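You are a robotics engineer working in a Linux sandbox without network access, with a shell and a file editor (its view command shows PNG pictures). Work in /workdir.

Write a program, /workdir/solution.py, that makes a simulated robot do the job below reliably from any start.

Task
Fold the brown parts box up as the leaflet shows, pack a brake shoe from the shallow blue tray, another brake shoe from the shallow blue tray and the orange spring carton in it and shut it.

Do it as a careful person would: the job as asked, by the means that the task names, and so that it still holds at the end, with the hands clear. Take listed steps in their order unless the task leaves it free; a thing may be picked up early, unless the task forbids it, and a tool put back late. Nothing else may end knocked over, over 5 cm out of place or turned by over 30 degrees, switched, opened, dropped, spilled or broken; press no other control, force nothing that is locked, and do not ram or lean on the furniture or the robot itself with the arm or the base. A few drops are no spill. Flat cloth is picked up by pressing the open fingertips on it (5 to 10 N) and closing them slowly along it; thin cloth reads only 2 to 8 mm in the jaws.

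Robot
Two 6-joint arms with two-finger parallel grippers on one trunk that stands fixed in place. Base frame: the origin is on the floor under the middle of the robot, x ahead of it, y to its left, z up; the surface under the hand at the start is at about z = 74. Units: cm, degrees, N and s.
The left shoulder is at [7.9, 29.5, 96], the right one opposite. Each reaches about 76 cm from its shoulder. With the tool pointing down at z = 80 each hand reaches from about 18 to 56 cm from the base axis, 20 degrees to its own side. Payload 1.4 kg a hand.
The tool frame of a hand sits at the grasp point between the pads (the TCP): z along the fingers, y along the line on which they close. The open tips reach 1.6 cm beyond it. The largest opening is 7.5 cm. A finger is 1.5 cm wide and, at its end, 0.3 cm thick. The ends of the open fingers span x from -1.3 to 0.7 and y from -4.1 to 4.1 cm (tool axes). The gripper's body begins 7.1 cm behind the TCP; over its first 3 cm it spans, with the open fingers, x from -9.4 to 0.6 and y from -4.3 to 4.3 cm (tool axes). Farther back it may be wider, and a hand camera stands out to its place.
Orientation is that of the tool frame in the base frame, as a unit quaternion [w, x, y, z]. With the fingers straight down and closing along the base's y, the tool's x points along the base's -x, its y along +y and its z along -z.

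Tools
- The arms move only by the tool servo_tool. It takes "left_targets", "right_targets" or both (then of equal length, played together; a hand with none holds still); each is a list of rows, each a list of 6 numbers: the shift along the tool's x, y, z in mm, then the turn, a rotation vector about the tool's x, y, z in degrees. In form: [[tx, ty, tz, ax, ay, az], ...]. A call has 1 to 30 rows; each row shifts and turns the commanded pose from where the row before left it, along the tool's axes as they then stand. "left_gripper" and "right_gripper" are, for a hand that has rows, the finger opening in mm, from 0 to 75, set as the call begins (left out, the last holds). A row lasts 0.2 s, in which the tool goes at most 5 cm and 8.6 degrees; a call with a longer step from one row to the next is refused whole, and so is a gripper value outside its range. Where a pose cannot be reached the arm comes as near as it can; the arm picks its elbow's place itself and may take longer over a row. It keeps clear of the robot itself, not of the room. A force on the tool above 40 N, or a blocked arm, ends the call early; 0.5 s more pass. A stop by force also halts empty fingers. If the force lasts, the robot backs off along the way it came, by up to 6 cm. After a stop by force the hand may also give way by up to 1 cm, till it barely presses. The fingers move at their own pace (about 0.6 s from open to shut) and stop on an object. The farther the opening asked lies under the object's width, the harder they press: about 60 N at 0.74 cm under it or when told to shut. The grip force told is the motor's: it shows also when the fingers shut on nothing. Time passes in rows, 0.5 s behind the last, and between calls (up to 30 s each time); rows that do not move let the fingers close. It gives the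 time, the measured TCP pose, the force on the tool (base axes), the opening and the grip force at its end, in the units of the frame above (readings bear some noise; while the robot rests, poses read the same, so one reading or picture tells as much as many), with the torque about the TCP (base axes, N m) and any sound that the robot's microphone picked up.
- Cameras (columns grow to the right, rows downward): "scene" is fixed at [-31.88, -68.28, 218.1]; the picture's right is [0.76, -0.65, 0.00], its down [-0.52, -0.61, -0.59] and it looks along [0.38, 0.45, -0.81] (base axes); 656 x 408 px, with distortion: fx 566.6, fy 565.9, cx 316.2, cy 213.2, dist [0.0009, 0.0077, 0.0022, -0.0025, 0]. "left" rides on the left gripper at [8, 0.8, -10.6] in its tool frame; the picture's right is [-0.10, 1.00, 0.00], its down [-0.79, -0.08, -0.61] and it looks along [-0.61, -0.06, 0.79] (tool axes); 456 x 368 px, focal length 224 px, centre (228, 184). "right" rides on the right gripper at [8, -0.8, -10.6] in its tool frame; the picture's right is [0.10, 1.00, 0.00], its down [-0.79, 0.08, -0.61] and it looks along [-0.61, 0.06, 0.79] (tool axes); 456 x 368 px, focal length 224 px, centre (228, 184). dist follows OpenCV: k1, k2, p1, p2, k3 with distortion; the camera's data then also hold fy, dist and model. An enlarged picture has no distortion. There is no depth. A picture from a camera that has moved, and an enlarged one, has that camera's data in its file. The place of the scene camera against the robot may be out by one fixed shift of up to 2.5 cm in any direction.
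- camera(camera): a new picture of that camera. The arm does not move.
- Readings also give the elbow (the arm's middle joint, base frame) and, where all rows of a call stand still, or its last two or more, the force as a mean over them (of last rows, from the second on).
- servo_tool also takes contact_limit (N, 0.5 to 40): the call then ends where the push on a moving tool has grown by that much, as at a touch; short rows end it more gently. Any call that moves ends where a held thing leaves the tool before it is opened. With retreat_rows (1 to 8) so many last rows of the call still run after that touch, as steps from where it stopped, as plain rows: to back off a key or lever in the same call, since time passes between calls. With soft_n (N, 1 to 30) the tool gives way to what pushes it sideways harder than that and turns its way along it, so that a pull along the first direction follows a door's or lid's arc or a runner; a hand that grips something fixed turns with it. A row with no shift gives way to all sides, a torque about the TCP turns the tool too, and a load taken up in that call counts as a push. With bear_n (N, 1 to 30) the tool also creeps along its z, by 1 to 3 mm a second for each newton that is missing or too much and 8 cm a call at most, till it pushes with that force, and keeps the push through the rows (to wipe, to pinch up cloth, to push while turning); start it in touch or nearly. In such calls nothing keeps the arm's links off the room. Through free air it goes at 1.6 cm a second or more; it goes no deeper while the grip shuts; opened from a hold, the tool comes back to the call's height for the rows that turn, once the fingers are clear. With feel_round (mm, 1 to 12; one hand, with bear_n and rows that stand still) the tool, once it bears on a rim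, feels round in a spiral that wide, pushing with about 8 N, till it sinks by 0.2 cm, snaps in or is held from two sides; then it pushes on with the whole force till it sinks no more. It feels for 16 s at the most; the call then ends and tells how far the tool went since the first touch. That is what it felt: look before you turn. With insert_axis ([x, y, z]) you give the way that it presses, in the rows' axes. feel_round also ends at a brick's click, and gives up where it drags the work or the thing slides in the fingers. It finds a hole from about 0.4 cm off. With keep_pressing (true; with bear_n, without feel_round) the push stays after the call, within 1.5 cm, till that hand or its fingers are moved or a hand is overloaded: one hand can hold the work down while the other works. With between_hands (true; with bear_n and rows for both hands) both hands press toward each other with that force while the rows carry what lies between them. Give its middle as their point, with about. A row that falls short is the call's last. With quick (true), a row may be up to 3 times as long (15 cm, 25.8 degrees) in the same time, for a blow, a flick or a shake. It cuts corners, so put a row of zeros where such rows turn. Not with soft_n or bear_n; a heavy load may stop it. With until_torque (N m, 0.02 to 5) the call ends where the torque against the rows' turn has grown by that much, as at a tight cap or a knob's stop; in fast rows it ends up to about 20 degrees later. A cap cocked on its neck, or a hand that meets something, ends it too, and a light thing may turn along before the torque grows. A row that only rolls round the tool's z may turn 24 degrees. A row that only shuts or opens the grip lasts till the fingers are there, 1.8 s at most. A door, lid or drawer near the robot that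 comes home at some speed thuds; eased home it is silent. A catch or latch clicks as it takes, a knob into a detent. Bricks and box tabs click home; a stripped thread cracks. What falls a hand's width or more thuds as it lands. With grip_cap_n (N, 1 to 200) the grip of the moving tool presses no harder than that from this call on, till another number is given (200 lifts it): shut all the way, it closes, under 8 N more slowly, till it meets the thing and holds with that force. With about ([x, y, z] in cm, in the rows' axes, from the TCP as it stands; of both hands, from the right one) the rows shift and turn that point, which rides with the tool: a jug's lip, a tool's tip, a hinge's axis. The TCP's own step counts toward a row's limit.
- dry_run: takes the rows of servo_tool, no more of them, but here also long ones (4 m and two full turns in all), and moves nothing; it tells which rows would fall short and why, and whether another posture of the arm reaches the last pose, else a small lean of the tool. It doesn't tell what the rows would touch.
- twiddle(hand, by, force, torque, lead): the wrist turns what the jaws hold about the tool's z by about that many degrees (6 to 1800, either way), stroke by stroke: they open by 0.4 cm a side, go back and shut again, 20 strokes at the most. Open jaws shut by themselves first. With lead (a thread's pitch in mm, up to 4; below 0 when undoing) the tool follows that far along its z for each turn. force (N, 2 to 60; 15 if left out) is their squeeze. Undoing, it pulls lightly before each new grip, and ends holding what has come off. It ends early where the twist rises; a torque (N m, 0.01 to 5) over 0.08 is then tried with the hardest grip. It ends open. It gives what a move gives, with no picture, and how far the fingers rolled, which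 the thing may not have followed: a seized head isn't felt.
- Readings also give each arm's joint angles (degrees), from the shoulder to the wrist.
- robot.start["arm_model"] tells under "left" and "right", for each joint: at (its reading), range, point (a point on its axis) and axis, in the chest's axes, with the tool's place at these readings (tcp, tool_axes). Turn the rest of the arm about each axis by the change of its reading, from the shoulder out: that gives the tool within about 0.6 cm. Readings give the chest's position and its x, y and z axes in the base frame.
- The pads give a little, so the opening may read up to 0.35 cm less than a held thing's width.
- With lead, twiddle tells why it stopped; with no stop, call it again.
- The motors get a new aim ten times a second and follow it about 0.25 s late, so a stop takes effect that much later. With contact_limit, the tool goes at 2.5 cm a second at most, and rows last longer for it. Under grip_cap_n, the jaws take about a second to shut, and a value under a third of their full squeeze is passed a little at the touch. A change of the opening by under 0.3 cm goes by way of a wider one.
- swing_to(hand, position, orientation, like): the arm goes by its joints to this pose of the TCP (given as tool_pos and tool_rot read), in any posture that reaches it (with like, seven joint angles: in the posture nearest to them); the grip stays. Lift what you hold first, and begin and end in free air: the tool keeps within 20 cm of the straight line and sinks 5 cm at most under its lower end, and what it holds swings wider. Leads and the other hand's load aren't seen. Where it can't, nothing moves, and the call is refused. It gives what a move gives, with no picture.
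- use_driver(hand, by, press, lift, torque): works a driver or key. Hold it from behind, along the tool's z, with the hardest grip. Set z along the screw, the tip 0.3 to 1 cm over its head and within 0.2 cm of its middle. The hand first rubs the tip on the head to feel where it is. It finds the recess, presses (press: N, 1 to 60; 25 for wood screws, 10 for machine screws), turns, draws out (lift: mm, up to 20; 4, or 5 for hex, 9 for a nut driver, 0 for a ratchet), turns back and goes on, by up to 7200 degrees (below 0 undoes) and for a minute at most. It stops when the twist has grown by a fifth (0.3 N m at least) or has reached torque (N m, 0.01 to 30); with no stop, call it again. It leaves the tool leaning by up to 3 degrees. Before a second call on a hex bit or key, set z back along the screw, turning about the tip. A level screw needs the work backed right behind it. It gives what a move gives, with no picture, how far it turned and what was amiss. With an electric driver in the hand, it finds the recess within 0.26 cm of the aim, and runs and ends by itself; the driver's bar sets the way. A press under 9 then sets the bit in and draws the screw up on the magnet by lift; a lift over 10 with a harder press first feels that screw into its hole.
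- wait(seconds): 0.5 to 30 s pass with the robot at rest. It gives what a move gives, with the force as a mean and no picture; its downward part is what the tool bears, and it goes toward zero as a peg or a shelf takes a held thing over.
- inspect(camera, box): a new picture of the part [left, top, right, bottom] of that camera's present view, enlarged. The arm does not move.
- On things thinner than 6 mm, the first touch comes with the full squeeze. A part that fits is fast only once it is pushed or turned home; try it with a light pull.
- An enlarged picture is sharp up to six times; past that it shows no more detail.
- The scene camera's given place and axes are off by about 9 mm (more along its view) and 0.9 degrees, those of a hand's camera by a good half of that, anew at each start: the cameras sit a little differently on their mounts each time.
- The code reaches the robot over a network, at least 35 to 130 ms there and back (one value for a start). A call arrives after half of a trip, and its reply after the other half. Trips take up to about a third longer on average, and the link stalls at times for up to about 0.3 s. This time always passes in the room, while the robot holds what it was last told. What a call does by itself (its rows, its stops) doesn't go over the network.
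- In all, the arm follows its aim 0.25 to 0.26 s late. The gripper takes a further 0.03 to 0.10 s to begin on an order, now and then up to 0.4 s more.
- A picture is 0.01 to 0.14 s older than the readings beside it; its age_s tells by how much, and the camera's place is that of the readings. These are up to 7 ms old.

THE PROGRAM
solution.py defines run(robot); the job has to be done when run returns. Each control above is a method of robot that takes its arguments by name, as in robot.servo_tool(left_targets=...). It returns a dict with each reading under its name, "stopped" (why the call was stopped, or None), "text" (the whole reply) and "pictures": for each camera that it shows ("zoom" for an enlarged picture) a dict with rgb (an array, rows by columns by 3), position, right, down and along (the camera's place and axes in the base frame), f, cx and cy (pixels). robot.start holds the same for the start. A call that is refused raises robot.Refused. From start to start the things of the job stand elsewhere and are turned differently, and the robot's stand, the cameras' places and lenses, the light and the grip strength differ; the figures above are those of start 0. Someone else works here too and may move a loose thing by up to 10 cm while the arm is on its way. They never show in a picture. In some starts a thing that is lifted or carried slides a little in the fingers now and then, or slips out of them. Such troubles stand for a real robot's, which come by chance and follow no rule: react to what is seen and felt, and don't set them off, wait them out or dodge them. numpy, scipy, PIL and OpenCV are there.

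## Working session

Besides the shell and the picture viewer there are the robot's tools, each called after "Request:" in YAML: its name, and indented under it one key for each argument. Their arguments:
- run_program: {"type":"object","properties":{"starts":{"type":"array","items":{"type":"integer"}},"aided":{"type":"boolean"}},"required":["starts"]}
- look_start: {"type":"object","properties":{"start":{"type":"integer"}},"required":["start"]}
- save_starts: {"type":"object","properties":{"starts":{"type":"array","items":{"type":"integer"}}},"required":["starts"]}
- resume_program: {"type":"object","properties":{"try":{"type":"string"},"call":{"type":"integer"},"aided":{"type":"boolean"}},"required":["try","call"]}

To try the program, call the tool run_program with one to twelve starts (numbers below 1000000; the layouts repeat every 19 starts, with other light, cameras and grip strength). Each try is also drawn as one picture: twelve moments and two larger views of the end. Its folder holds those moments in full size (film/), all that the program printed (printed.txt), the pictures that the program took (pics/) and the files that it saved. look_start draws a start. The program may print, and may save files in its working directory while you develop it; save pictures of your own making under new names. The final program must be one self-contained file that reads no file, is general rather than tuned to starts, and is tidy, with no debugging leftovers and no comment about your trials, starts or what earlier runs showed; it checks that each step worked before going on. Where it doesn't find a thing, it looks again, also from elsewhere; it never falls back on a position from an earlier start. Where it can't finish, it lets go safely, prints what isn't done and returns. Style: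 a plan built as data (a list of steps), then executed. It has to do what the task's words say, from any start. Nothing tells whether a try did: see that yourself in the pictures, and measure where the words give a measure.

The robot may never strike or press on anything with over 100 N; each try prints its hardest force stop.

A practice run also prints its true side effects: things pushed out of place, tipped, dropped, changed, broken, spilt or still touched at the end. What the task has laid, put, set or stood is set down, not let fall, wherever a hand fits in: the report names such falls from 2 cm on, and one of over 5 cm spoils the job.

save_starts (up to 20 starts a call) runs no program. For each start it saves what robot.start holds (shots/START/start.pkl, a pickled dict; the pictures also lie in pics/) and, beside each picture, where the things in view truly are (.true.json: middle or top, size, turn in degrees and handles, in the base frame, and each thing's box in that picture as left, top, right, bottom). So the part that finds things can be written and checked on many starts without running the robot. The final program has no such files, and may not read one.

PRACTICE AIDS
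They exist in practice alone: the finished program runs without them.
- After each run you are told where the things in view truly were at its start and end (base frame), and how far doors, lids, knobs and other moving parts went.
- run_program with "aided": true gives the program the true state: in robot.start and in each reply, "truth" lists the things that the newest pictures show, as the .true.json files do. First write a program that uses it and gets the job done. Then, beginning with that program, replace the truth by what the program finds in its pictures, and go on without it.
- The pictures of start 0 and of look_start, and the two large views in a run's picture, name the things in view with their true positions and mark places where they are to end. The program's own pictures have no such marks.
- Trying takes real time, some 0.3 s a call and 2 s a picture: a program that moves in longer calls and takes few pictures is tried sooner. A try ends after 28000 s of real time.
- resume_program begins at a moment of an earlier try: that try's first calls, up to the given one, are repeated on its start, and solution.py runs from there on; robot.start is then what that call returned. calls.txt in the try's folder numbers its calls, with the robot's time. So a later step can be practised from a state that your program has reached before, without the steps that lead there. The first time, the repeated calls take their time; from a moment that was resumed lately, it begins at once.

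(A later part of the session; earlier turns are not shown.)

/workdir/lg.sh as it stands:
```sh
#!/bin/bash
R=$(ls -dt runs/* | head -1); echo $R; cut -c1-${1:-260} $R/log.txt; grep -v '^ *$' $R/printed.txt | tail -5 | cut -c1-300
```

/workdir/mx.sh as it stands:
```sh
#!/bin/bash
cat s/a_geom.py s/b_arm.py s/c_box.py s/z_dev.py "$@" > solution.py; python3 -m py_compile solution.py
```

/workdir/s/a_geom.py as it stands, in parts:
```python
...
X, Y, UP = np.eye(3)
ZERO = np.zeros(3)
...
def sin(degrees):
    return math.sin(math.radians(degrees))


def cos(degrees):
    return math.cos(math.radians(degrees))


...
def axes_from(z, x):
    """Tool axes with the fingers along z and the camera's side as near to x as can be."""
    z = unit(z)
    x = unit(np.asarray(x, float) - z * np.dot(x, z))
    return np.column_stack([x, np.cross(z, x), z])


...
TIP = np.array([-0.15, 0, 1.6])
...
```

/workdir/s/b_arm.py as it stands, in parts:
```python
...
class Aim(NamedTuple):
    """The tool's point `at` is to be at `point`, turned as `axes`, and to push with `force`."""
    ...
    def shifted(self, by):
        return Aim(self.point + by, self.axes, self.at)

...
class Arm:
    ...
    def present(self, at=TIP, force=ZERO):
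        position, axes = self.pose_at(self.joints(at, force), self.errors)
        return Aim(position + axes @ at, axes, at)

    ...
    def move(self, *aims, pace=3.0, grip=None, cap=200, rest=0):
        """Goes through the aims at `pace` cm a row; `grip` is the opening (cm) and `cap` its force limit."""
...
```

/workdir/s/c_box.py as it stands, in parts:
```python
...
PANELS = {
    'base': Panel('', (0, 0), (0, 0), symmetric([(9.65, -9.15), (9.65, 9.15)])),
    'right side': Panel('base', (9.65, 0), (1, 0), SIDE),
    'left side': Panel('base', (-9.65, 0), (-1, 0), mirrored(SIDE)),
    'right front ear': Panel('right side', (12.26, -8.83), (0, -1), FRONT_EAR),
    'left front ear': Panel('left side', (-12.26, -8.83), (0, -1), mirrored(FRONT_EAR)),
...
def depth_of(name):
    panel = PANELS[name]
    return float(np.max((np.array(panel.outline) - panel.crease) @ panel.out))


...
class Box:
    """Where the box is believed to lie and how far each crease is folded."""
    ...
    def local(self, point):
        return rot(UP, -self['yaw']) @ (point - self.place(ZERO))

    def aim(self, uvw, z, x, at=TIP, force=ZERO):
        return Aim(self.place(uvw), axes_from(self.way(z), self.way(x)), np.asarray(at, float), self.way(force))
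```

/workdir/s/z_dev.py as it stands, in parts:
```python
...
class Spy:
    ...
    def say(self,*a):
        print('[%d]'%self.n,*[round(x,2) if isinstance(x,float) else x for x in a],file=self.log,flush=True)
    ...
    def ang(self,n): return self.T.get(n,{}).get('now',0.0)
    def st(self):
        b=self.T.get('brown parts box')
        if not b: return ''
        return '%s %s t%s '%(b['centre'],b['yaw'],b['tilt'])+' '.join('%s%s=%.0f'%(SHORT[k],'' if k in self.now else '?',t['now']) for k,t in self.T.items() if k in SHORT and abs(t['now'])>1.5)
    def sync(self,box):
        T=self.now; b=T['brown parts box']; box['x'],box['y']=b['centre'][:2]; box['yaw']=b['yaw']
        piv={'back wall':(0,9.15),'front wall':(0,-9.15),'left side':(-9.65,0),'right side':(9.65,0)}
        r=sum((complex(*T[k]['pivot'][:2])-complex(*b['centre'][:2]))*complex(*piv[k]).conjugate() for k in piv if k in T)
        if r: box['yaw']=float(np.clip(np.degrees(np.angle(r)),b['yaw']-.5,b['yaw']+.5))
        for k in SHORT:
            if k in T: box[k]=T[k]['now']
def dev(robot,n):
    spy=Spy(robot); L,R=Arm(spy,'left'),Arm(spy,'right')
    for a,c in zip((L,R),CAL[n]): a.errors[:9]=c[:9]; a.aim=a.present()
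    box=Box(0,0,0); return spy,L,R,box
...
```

View /workdir/v/a.png

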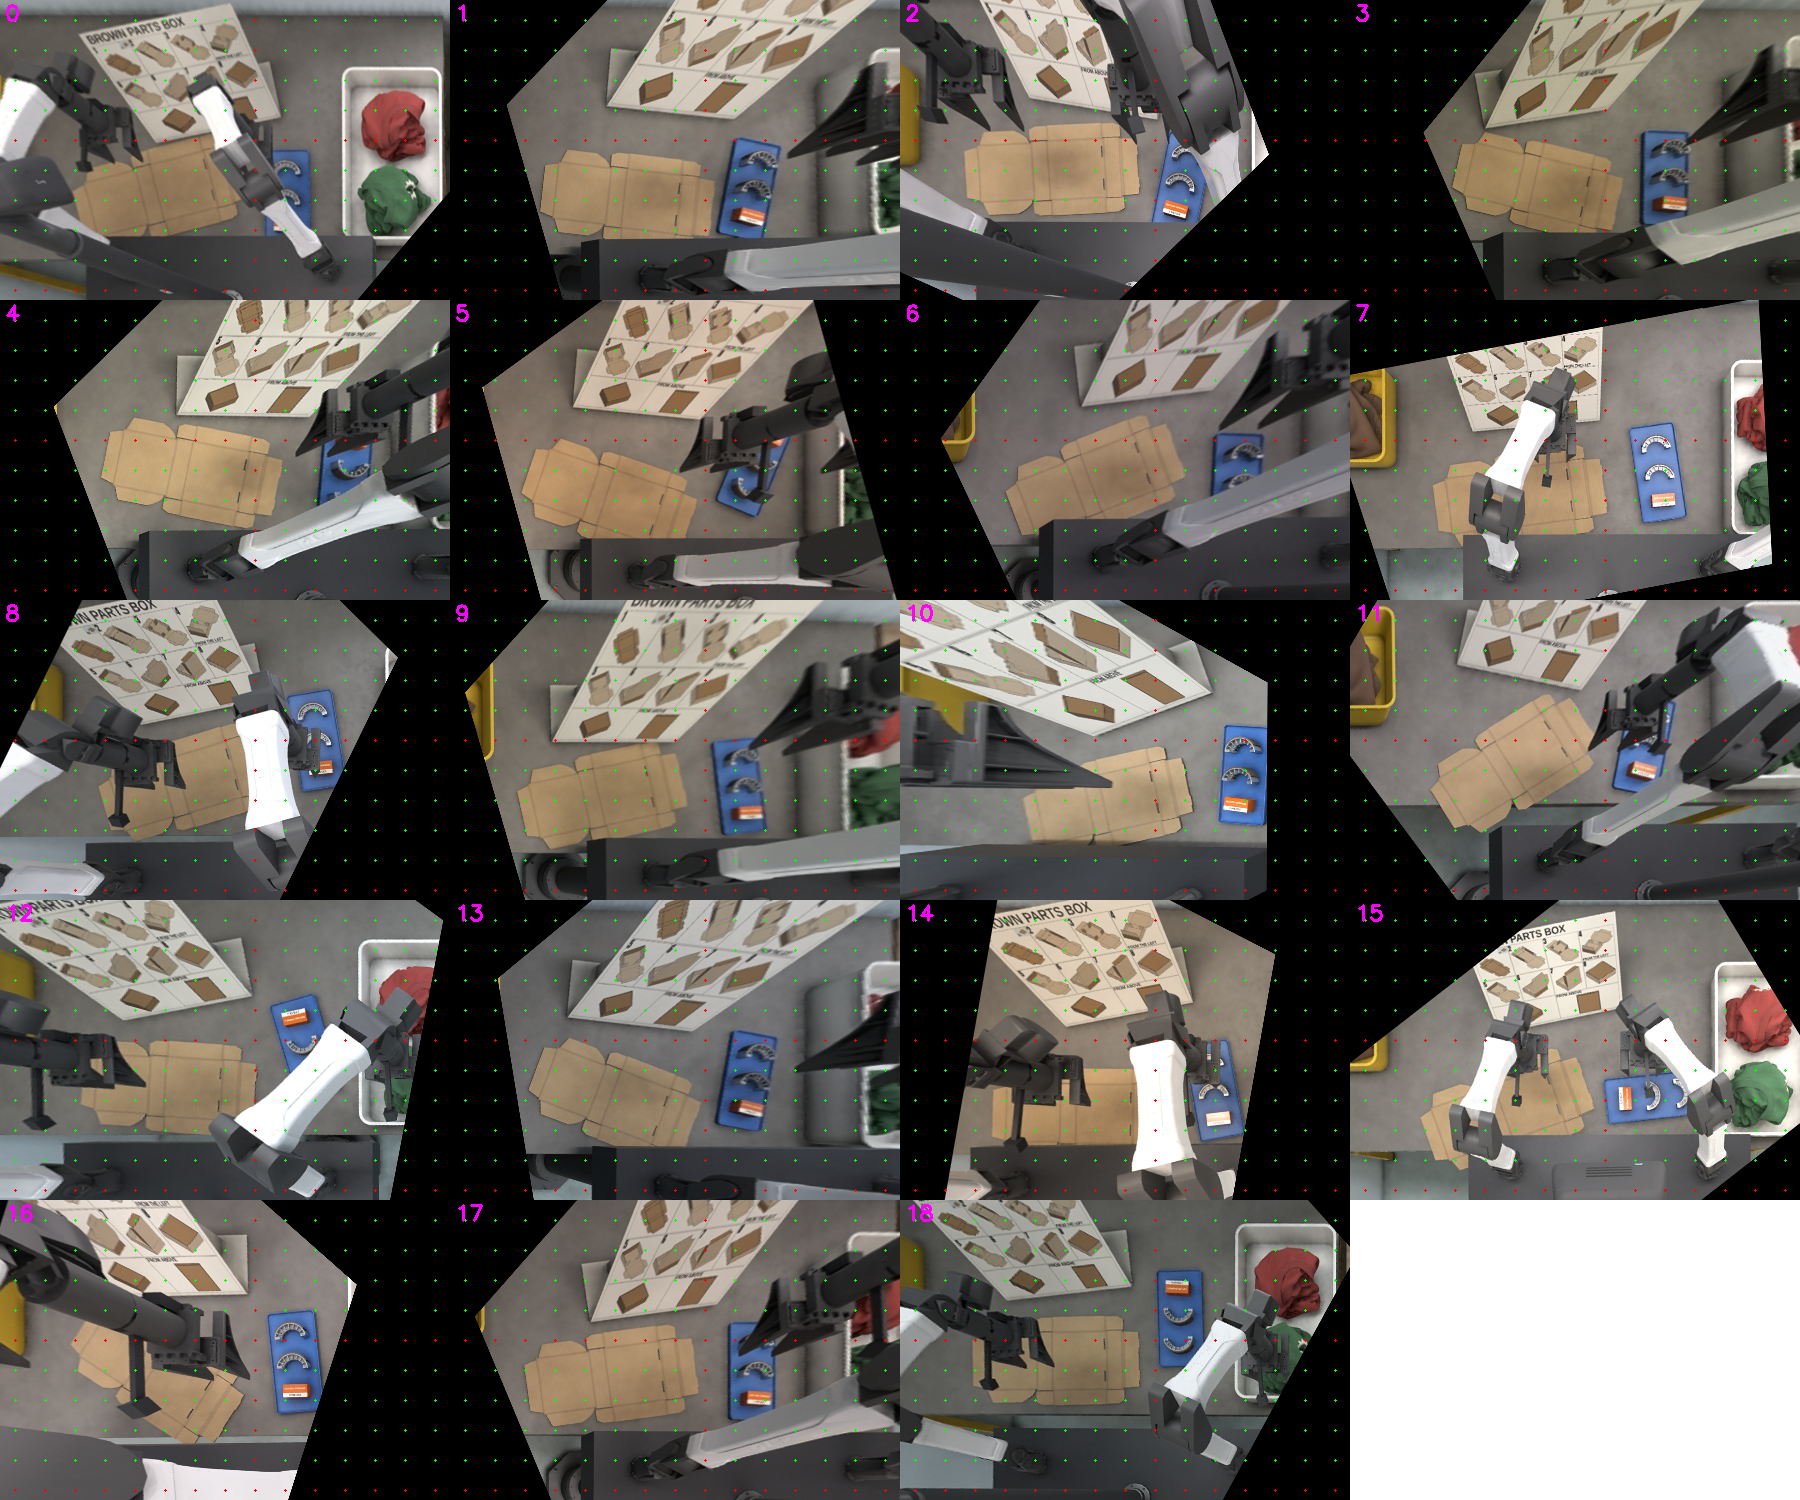

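```bash
cd /workdir && cat > exp/f6.py <<'E'
def drag(spy,arm,box,x,y,yaw,wig=0):
    at=np.array([0,3,0.3]); A=lambda b,up=0,P=0,off=ZERO: b.aim(at+UP*up+off,-UP,-X,TIP,-P*UP)
    arm.move(A(box,7),grip=7.5); arm.move(A(box,1)); arm.move(A(box,0,8),pace=1)
    aims=[]; n=max(1,wig)
    for k in range(1,n+1):
        f=k/n; b=Box(box['x']+(x-box['x'])*f,box['y']+(y-box['y'])*f,box['yaw']+(yaw-box['yaw'])*f)
        aims.append(A(b,0,8,Y*2*(-1)**k*(k<n)))
    arm.move(*aims,pace=1.5)
    p=arm.present(); arm.move(p.shifted(UP*.3),p.shifted(UP*7)); spy.sync(box); spy.say('drag',x,y,yaw,wig,spy.st())
class Crease:
    def __init__(s,spy,arm,box,name,along,x,xe,tilt):
        s.spy,s.arm,s.box,s.name,s.x,s.xe,s.tilt=spy,arm,box,name,x,xe,tilt
        p=PANELS[name]; s.out=np.array([*p.out,0.]); s.L=depth_of(name); s.h=np.array([*p.crease,0.])+along
        s.sy=np.sign(axes_from(-UP,x)[:,1]@s.out)
    def A(s,r,w,t,y,down=0,inward=0,x=None):
        return s.box.aim(s.h+s.out*r+UP*w,s.out*sin(t)-UP*cos(t),s.x if x is None else x,(-0.15,s.sy*y,1.6),-down*UP-inward*s.out)
    def where(s):
        a=s.arm; p=s.box.local(a.present(a.aim.at,a.aim.force).point)-s.h; return p@s.out,p[2]
    def S(s,tag):
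        a=s.arm; p=s.where(); q=s.box.local(a.aim.point)-s.h
        return '%s:%.0f(o%.2f,g%.0f,F%.0f,e%.1f,%.1f)'%(tag,s.spy.ang(s.name),a.opening,a.reply[a.name+'_grip_force'],np.linalg.norm(a.reply[a.name+'_wrist_force']),p[0]-q@s.out,p[1]-q[2])
    def stroke(s,cap=12):
        arm,A,L=s.arm,s.A,s.L; a0=s.box[s.name]; e=L*cos(a0); t0=-3; up=1.2+L*sin(a0); tmax=42 if a0<6 else 50
        arm.move(A(e/2,up,t0,0),grip=e+1.4)
        arm.move(A(e/2,.12,t0,0,3),pace=1,rest=1)
        arm.move(grip=e+.2); y=-arm.opening/2; log=[]
        arm.move(A(-.1,.25,t0,y,16),pace=1)
        arm.move(grip=e-2,cap=cap,rest=1); y=-arm.opening/2; log.append(s.S('sq'))
        arm.move(*[A(0,.25,t,y,min(17,8/sin(t))) for t in (2,14,26,38,tmax)],pace=0.9,rest=2); log.append(s.S(tmax))
        tb=tmax-22
        arm.move(A(0,.25,tb,y,13),pace=1.4)
        arm.move(A(0,.25,tb,y,2),A(e/2-1.5,L+1,tb-10,0),grip=e+1)
        s.spy.sync(s.box); s.spy.say(s.name,*log,s.spy.st())
    def gather(s,D=4):
        arm,A,L=s.arm,s.A,s.L; a0=s.box[s.name]; e=L*cos(a0)
        arm.move(A(e/2,L*sin(a0)+1.2,-2,0),grip=e+1.4)
        arm.move(A(e/2,.2,-2,0,2),pace=1.2); log=[]
        arm.move(grip=0,cap=30,rest=1); log.append(s.S('shut'))
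        for k in range(5):
            if arm.opening<0.6: break
            r,w=s.where(); arm.move(A(r/2,w+.5,0,0,D),pace=1); log.append(s.S(k))
        arm.move(grip=0)
        r,w=s.where(); arm.move(A(0,w-.3,0,0,D),pace=1); log.append(s.S('seat')); s.r=s.where()[1]-.15
        s.spy.say('gather',s.r,*log,s.spy.st())
    def roll(s,peak):
        arm,A,r=s.arm,s.A,s.r; top=min(peak-87,s.tilt)
        P=lambda t,D: A(-r*sin(t),.15+r*cos(t),t,0,D)
        arm.move(*[P(t,5) for t in np.linspace(0,top,10)[1:]],pace=1.4,rest=2); s.spy.say('roll',s.S(top),s.spy.st())
        arm.move(*[P(t,3) for t in np.linspace(top,0,9)[1:]],pace=1.5)
        arm.move(A(0,r+.5,0,0),A(0,8,0,0),grip=3,pace=1.5)
        s.spy.sync(s.box); s.spy.say('  ->',s.spy.st())
    def press(s,peak):
        arm,L=s.arm,s.L; a0=s.box[s.name]; log=[]
        E=lambda a,P=0,H=0,up=0: s.A(L*cos(a),.15+L*sin(a)+.15*abs(cos(a))+up,0,0,P,H,s.xe)
        arm.move(E(a0,up=2),grip=5); arm.move(E(a0,3,1),E(a0,10,10*cos(a0)+.5),pace=.7); log.append(s.S('on'))
        for a in (90,105,120,135,peak-5):
            if a>a0: arm.move(E(a,13,np.interp(a,[75,90,110,120],[3.5,2.5,.5,0])),pace=.7); log.append(s.S(round(a)))
        P=13
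        for k in range(4):
            a=180-math.degrees(math.asin(min(1,(s.where()[1]-.29)/L)))
            if a>peak-2: break
            P=min(22,P+(peak-a)*.35); arm.move(E(peak,P),pace=.7); log.append(s.S('est%.0f P%.0f'%(a,P)))
        arm.move(E(130,3),E(105),E(90,up=2),pace=1)
        s.spy.sync(s.box); s.spy.say('press',*log,'->',s.spy.st())
    def fold(s,rest):
        s.arm.move(s.A(1,9,0,0)); s.spy.camera(camera='scene'); s.spy.camera(camera='left'); s.spy.sync(s.box)
        for k in range(7):
            a=s.box[s.name]
            if a<28: s.stroke()
            elif a<68: s.gather(); s.roll(rest+64)
            elif a<rest-3: s.press(rest+64)
            else: break
def main(robot):
    spy,L,R,box=dev(robot,12)
    R.move(Aim(np.array([25.,-35,92]),axes_from(-UP,-X)))
    L.move(Aim(np.array([40.,18,84]),axes_from(-UP,-Y)))
    spy.camera(camera='scene'); spy.sync(box)
    drag(spy,L,box,box['x'],box['y'],10); drag(spy,L,box,box['x'],box['y'],box['yaw']+12,4); drag(spy,L,box,40,20,0,3)
    Crease(spy,L,box,'right side',ZERO,-Y,-X,52).fold(89)
    L.move(box.aim((0,0,9),-UP,-X))
    Crease(spy,L,box,'left side',ZERO,Y,-X,52).fold(89)
E
./mx.sh exp/f6.py
```

```text
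(no output)
```

Request:
run_program:
  starts: [12]
  aided: true

```text
start 12: the program ran to its end; ended at 61 s after 34 calls; force stops 1, the hardest at 40 N; side effects: none; picture: runs/032_start12/film.png
truly, at the start (base frame, cm): brown parts box middle [33.1, 17.9, 74.1], turned -4.0 degrees; brake shoe middle [37.2, -21.4, 75.4], turned 109.0 degrees; brown parts box inside top [33.1, 18.1, 74.3], turned -4.0 degrees; brake shoe middle [46.3, -18.7, 75.4], turned 102.0 degrees; orange spring carton middle [55.4, -16.1, 75.4], turned 102.0 degrees; green t-shirt middle [35.5, -53.3, 79.3], its own corners (two of the hem, then the upper outer ends) [[42.1, -52.4, 74.6], [40.9, -49.8, 74.5], [44.2, -53.5, 74.5], [37.7, -42.7, 79.8]], the middle of its top edge [32.3, -49.6, 84.7], 11% lying open; brown parts box front wall middle [32.4, 6.2, 74.1], turned to -0.0 degrees (shut 90.0, open 0.0); large white tub middle [48.5, -54.0, 78.2], turned -90.0 degrees; brown parts box wall top middle [32.2, 3.3, 74.1], turned to -0.0 degrees (shut 90.0, open 0.0); brown parts box inner wall middle [32.0, 0.5, 74.1], turned to -0.0 degrees (shut 90.0, open 0.0); brown parts box left side middle [20.9, 18.7, 74.1], turned to 0.0 degrees (shut 90.0, open 0.0); brown parts box right front ear middle [44.5, 5.4, 74.1], turned to -0.0 degrees (shut 90.0, open 0.0); brown parts box right side middle [45.3, 17.1, 74.1], turned to 0.0 degrees (shut 90.0, open 0.0); brown parts box back wall middle [33.9, 29.6, 74.1], turned to -0.0 degrees (shut 90.0, open 0.0); red t-shirt middle [59.3, -53.4, 79.3], its own corners (two of the hem, then the upper outer ends) [[58.4, -46.9, 74.6], [55.8, -48.1, 74.5], [59.5, -44.8, 74.5], [48.7, -51.3, 79.8]], the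 middle of its top edge [55.6, -56.7, 84.7], 11% lying open; brown parts box left back ear middle [21.7, 30.4, 74.1], turned to 0.0 degrees (shut 90.0, open 0.0)
truly, at the end (base frame, cm): brown parts box middle [35.1, 19.5, 74.2], turned -3.0 degrees; brake shoe middle [37.2, -21.4, 75.4], turned 109.0 degrees; brown parts box inside top [35.1, 19.7, 74.3], turned -3.0 degrees; brake shoe middle [46.3, -18.7, 75.4], turned 102.0 degrees; orange spring carton middle [55.4, -16.1, 75.4], turned 102.0 degrees; brown parts box right side middle [47.3, 18.9, 74.3], turned to 3.1 degrees (shut 90.0, open 0.0); brown parts box right front ear middle [46.6, 7.1, 74.3], turned to -0.0 degrees (shut 90.0, open 0.0); brown parts box right back ear middle [47.9, 30.5, 74.3], turned to 0.1 degrees (shut 90.0, open 0.0); brown parts box front wall middle [34.4, 7.8, 74.2], turned to 0.2 degrees (shut 90.0, open 0.0); brown parts box back wall middle [35.7, 31.3, 74.2], turned to -0.0 degrees (shut 90.0, open 0.0); brown parts box wall top middle [34.3, 5.0, 74.2], turned to 0.0 degrees (shut 90.0, open 0.0); box leaflet middle [68.2, 20.9, 87.3], turned -79.0 degrees; brown parts box inner wall middle [34.1, 2.1, 74.2], turned to 0.0 degrees (shut 90.0, open 0.0); brown parts box right lid wing middle [47.6, 42.1, 74.2], turned to 0.0 degrees (shut 90.0, open 0.0); brown parts box left side middle [22.9, 20.2, 74.2], turned to 0.2 degrees (shut 90.0, open 0.0); green t-shirt middle [35.5, -53.3, 79.3], its own corners (two of the hem, then the upper outer ends) [[42.1, -52.4, 74.6], [40.9, -49.8, 74.5], [44.2, -53.5, 74.5], [37.7, -42.7, 79.8]], the middle of its top edge [32.3, -49.6, 84.7], 11% lying open
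truly, parts that move: brown parts box front wall turns from 90 (shut) to 0 (open) degrees: -0 at the start, -0 to 0.2 on the way, 0.2 at the end; brown parts box wall top turns from 90 (shut) to 0 (open) degrees: -0 at the start, -0 to -0 on the way, 0 at the end; brown parts box inner wall turns from 90 (shut) to 0 (open) degrees: -0 at the start, -0 to -0 on the way, 0 at the end; brown parts box left side turns from 90 (shut) to 0 (open) degrees: 0 at the start, 0 to 0.2 on the way, 0.2 at the end; brown parts box right front ear turns from 90 (shut) to 0 (open) degrees: -0 at the start, -0 to -0 on the way, -0 at the end; brown parts box right side turns from 90 (shut) to 0 (open) degrees: 0 at the start, 0 to 3.1 on the way, 3.1 at the end; brown parts box back wall turns from 90 (shut) to 0 (open) degrees: -0 at the start, -0 to 0.1 on the way, -0 at the end; brown parts box left back ear turns from 90 (shut) to 0 (open) degrees: 0 at the start, 0 to 0.2 on the way, 0.2 at the end
```

```bash
cd /workdir && ./lg.sh 500
```

```text
runs/032_start12
[8] drag 33.1 17.9 10 0 [33.1, 17.9, 74.1] -4.0 t0 
[13] drag 33.1 17.9 8.34 4 [33.2, 17.5, 74.1] -3.0 t0 
[18] drag 40 20 0 3 [35.3, 19.5, 74.1] -3.0 t0 
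[29] right side sq:0(o4.92,g9,F17,e-0.0,0.1) 42:3(o3.06,g0,F8,e-0.3,-0.3) [35.1, 19.5, 74.2] -3.0 t0 RS=3
TROUBLE the left arm was halted: stopped in row 3 (left hand): the force on the tool passed its limit at 40 N (the readings are from after the stop); the commanded pose is now the measured one
```

```bash
cd /workdir && ls && cat mx.sh lg.sh
```

```text
__pycache__
exp
last.sh
lg.sh
mk.sh
mont.py
mx.sh
pics
runs
s
shots
solution.py
src
start0
v
#!/bin/bash
cat s/a_geom.py s/b_arm.py s/c_box.py s/z_dev.py "$@" > solution.py; python3 -m py_compile solution.py
#!/bin/bash
R=$(ls -dt runs/* | head -1); echo $R; cut -c1-${1:-260} $R/log.txt; grep -v '^ *$' $R/printed.txt | tail -5 | cut -c1-300
```

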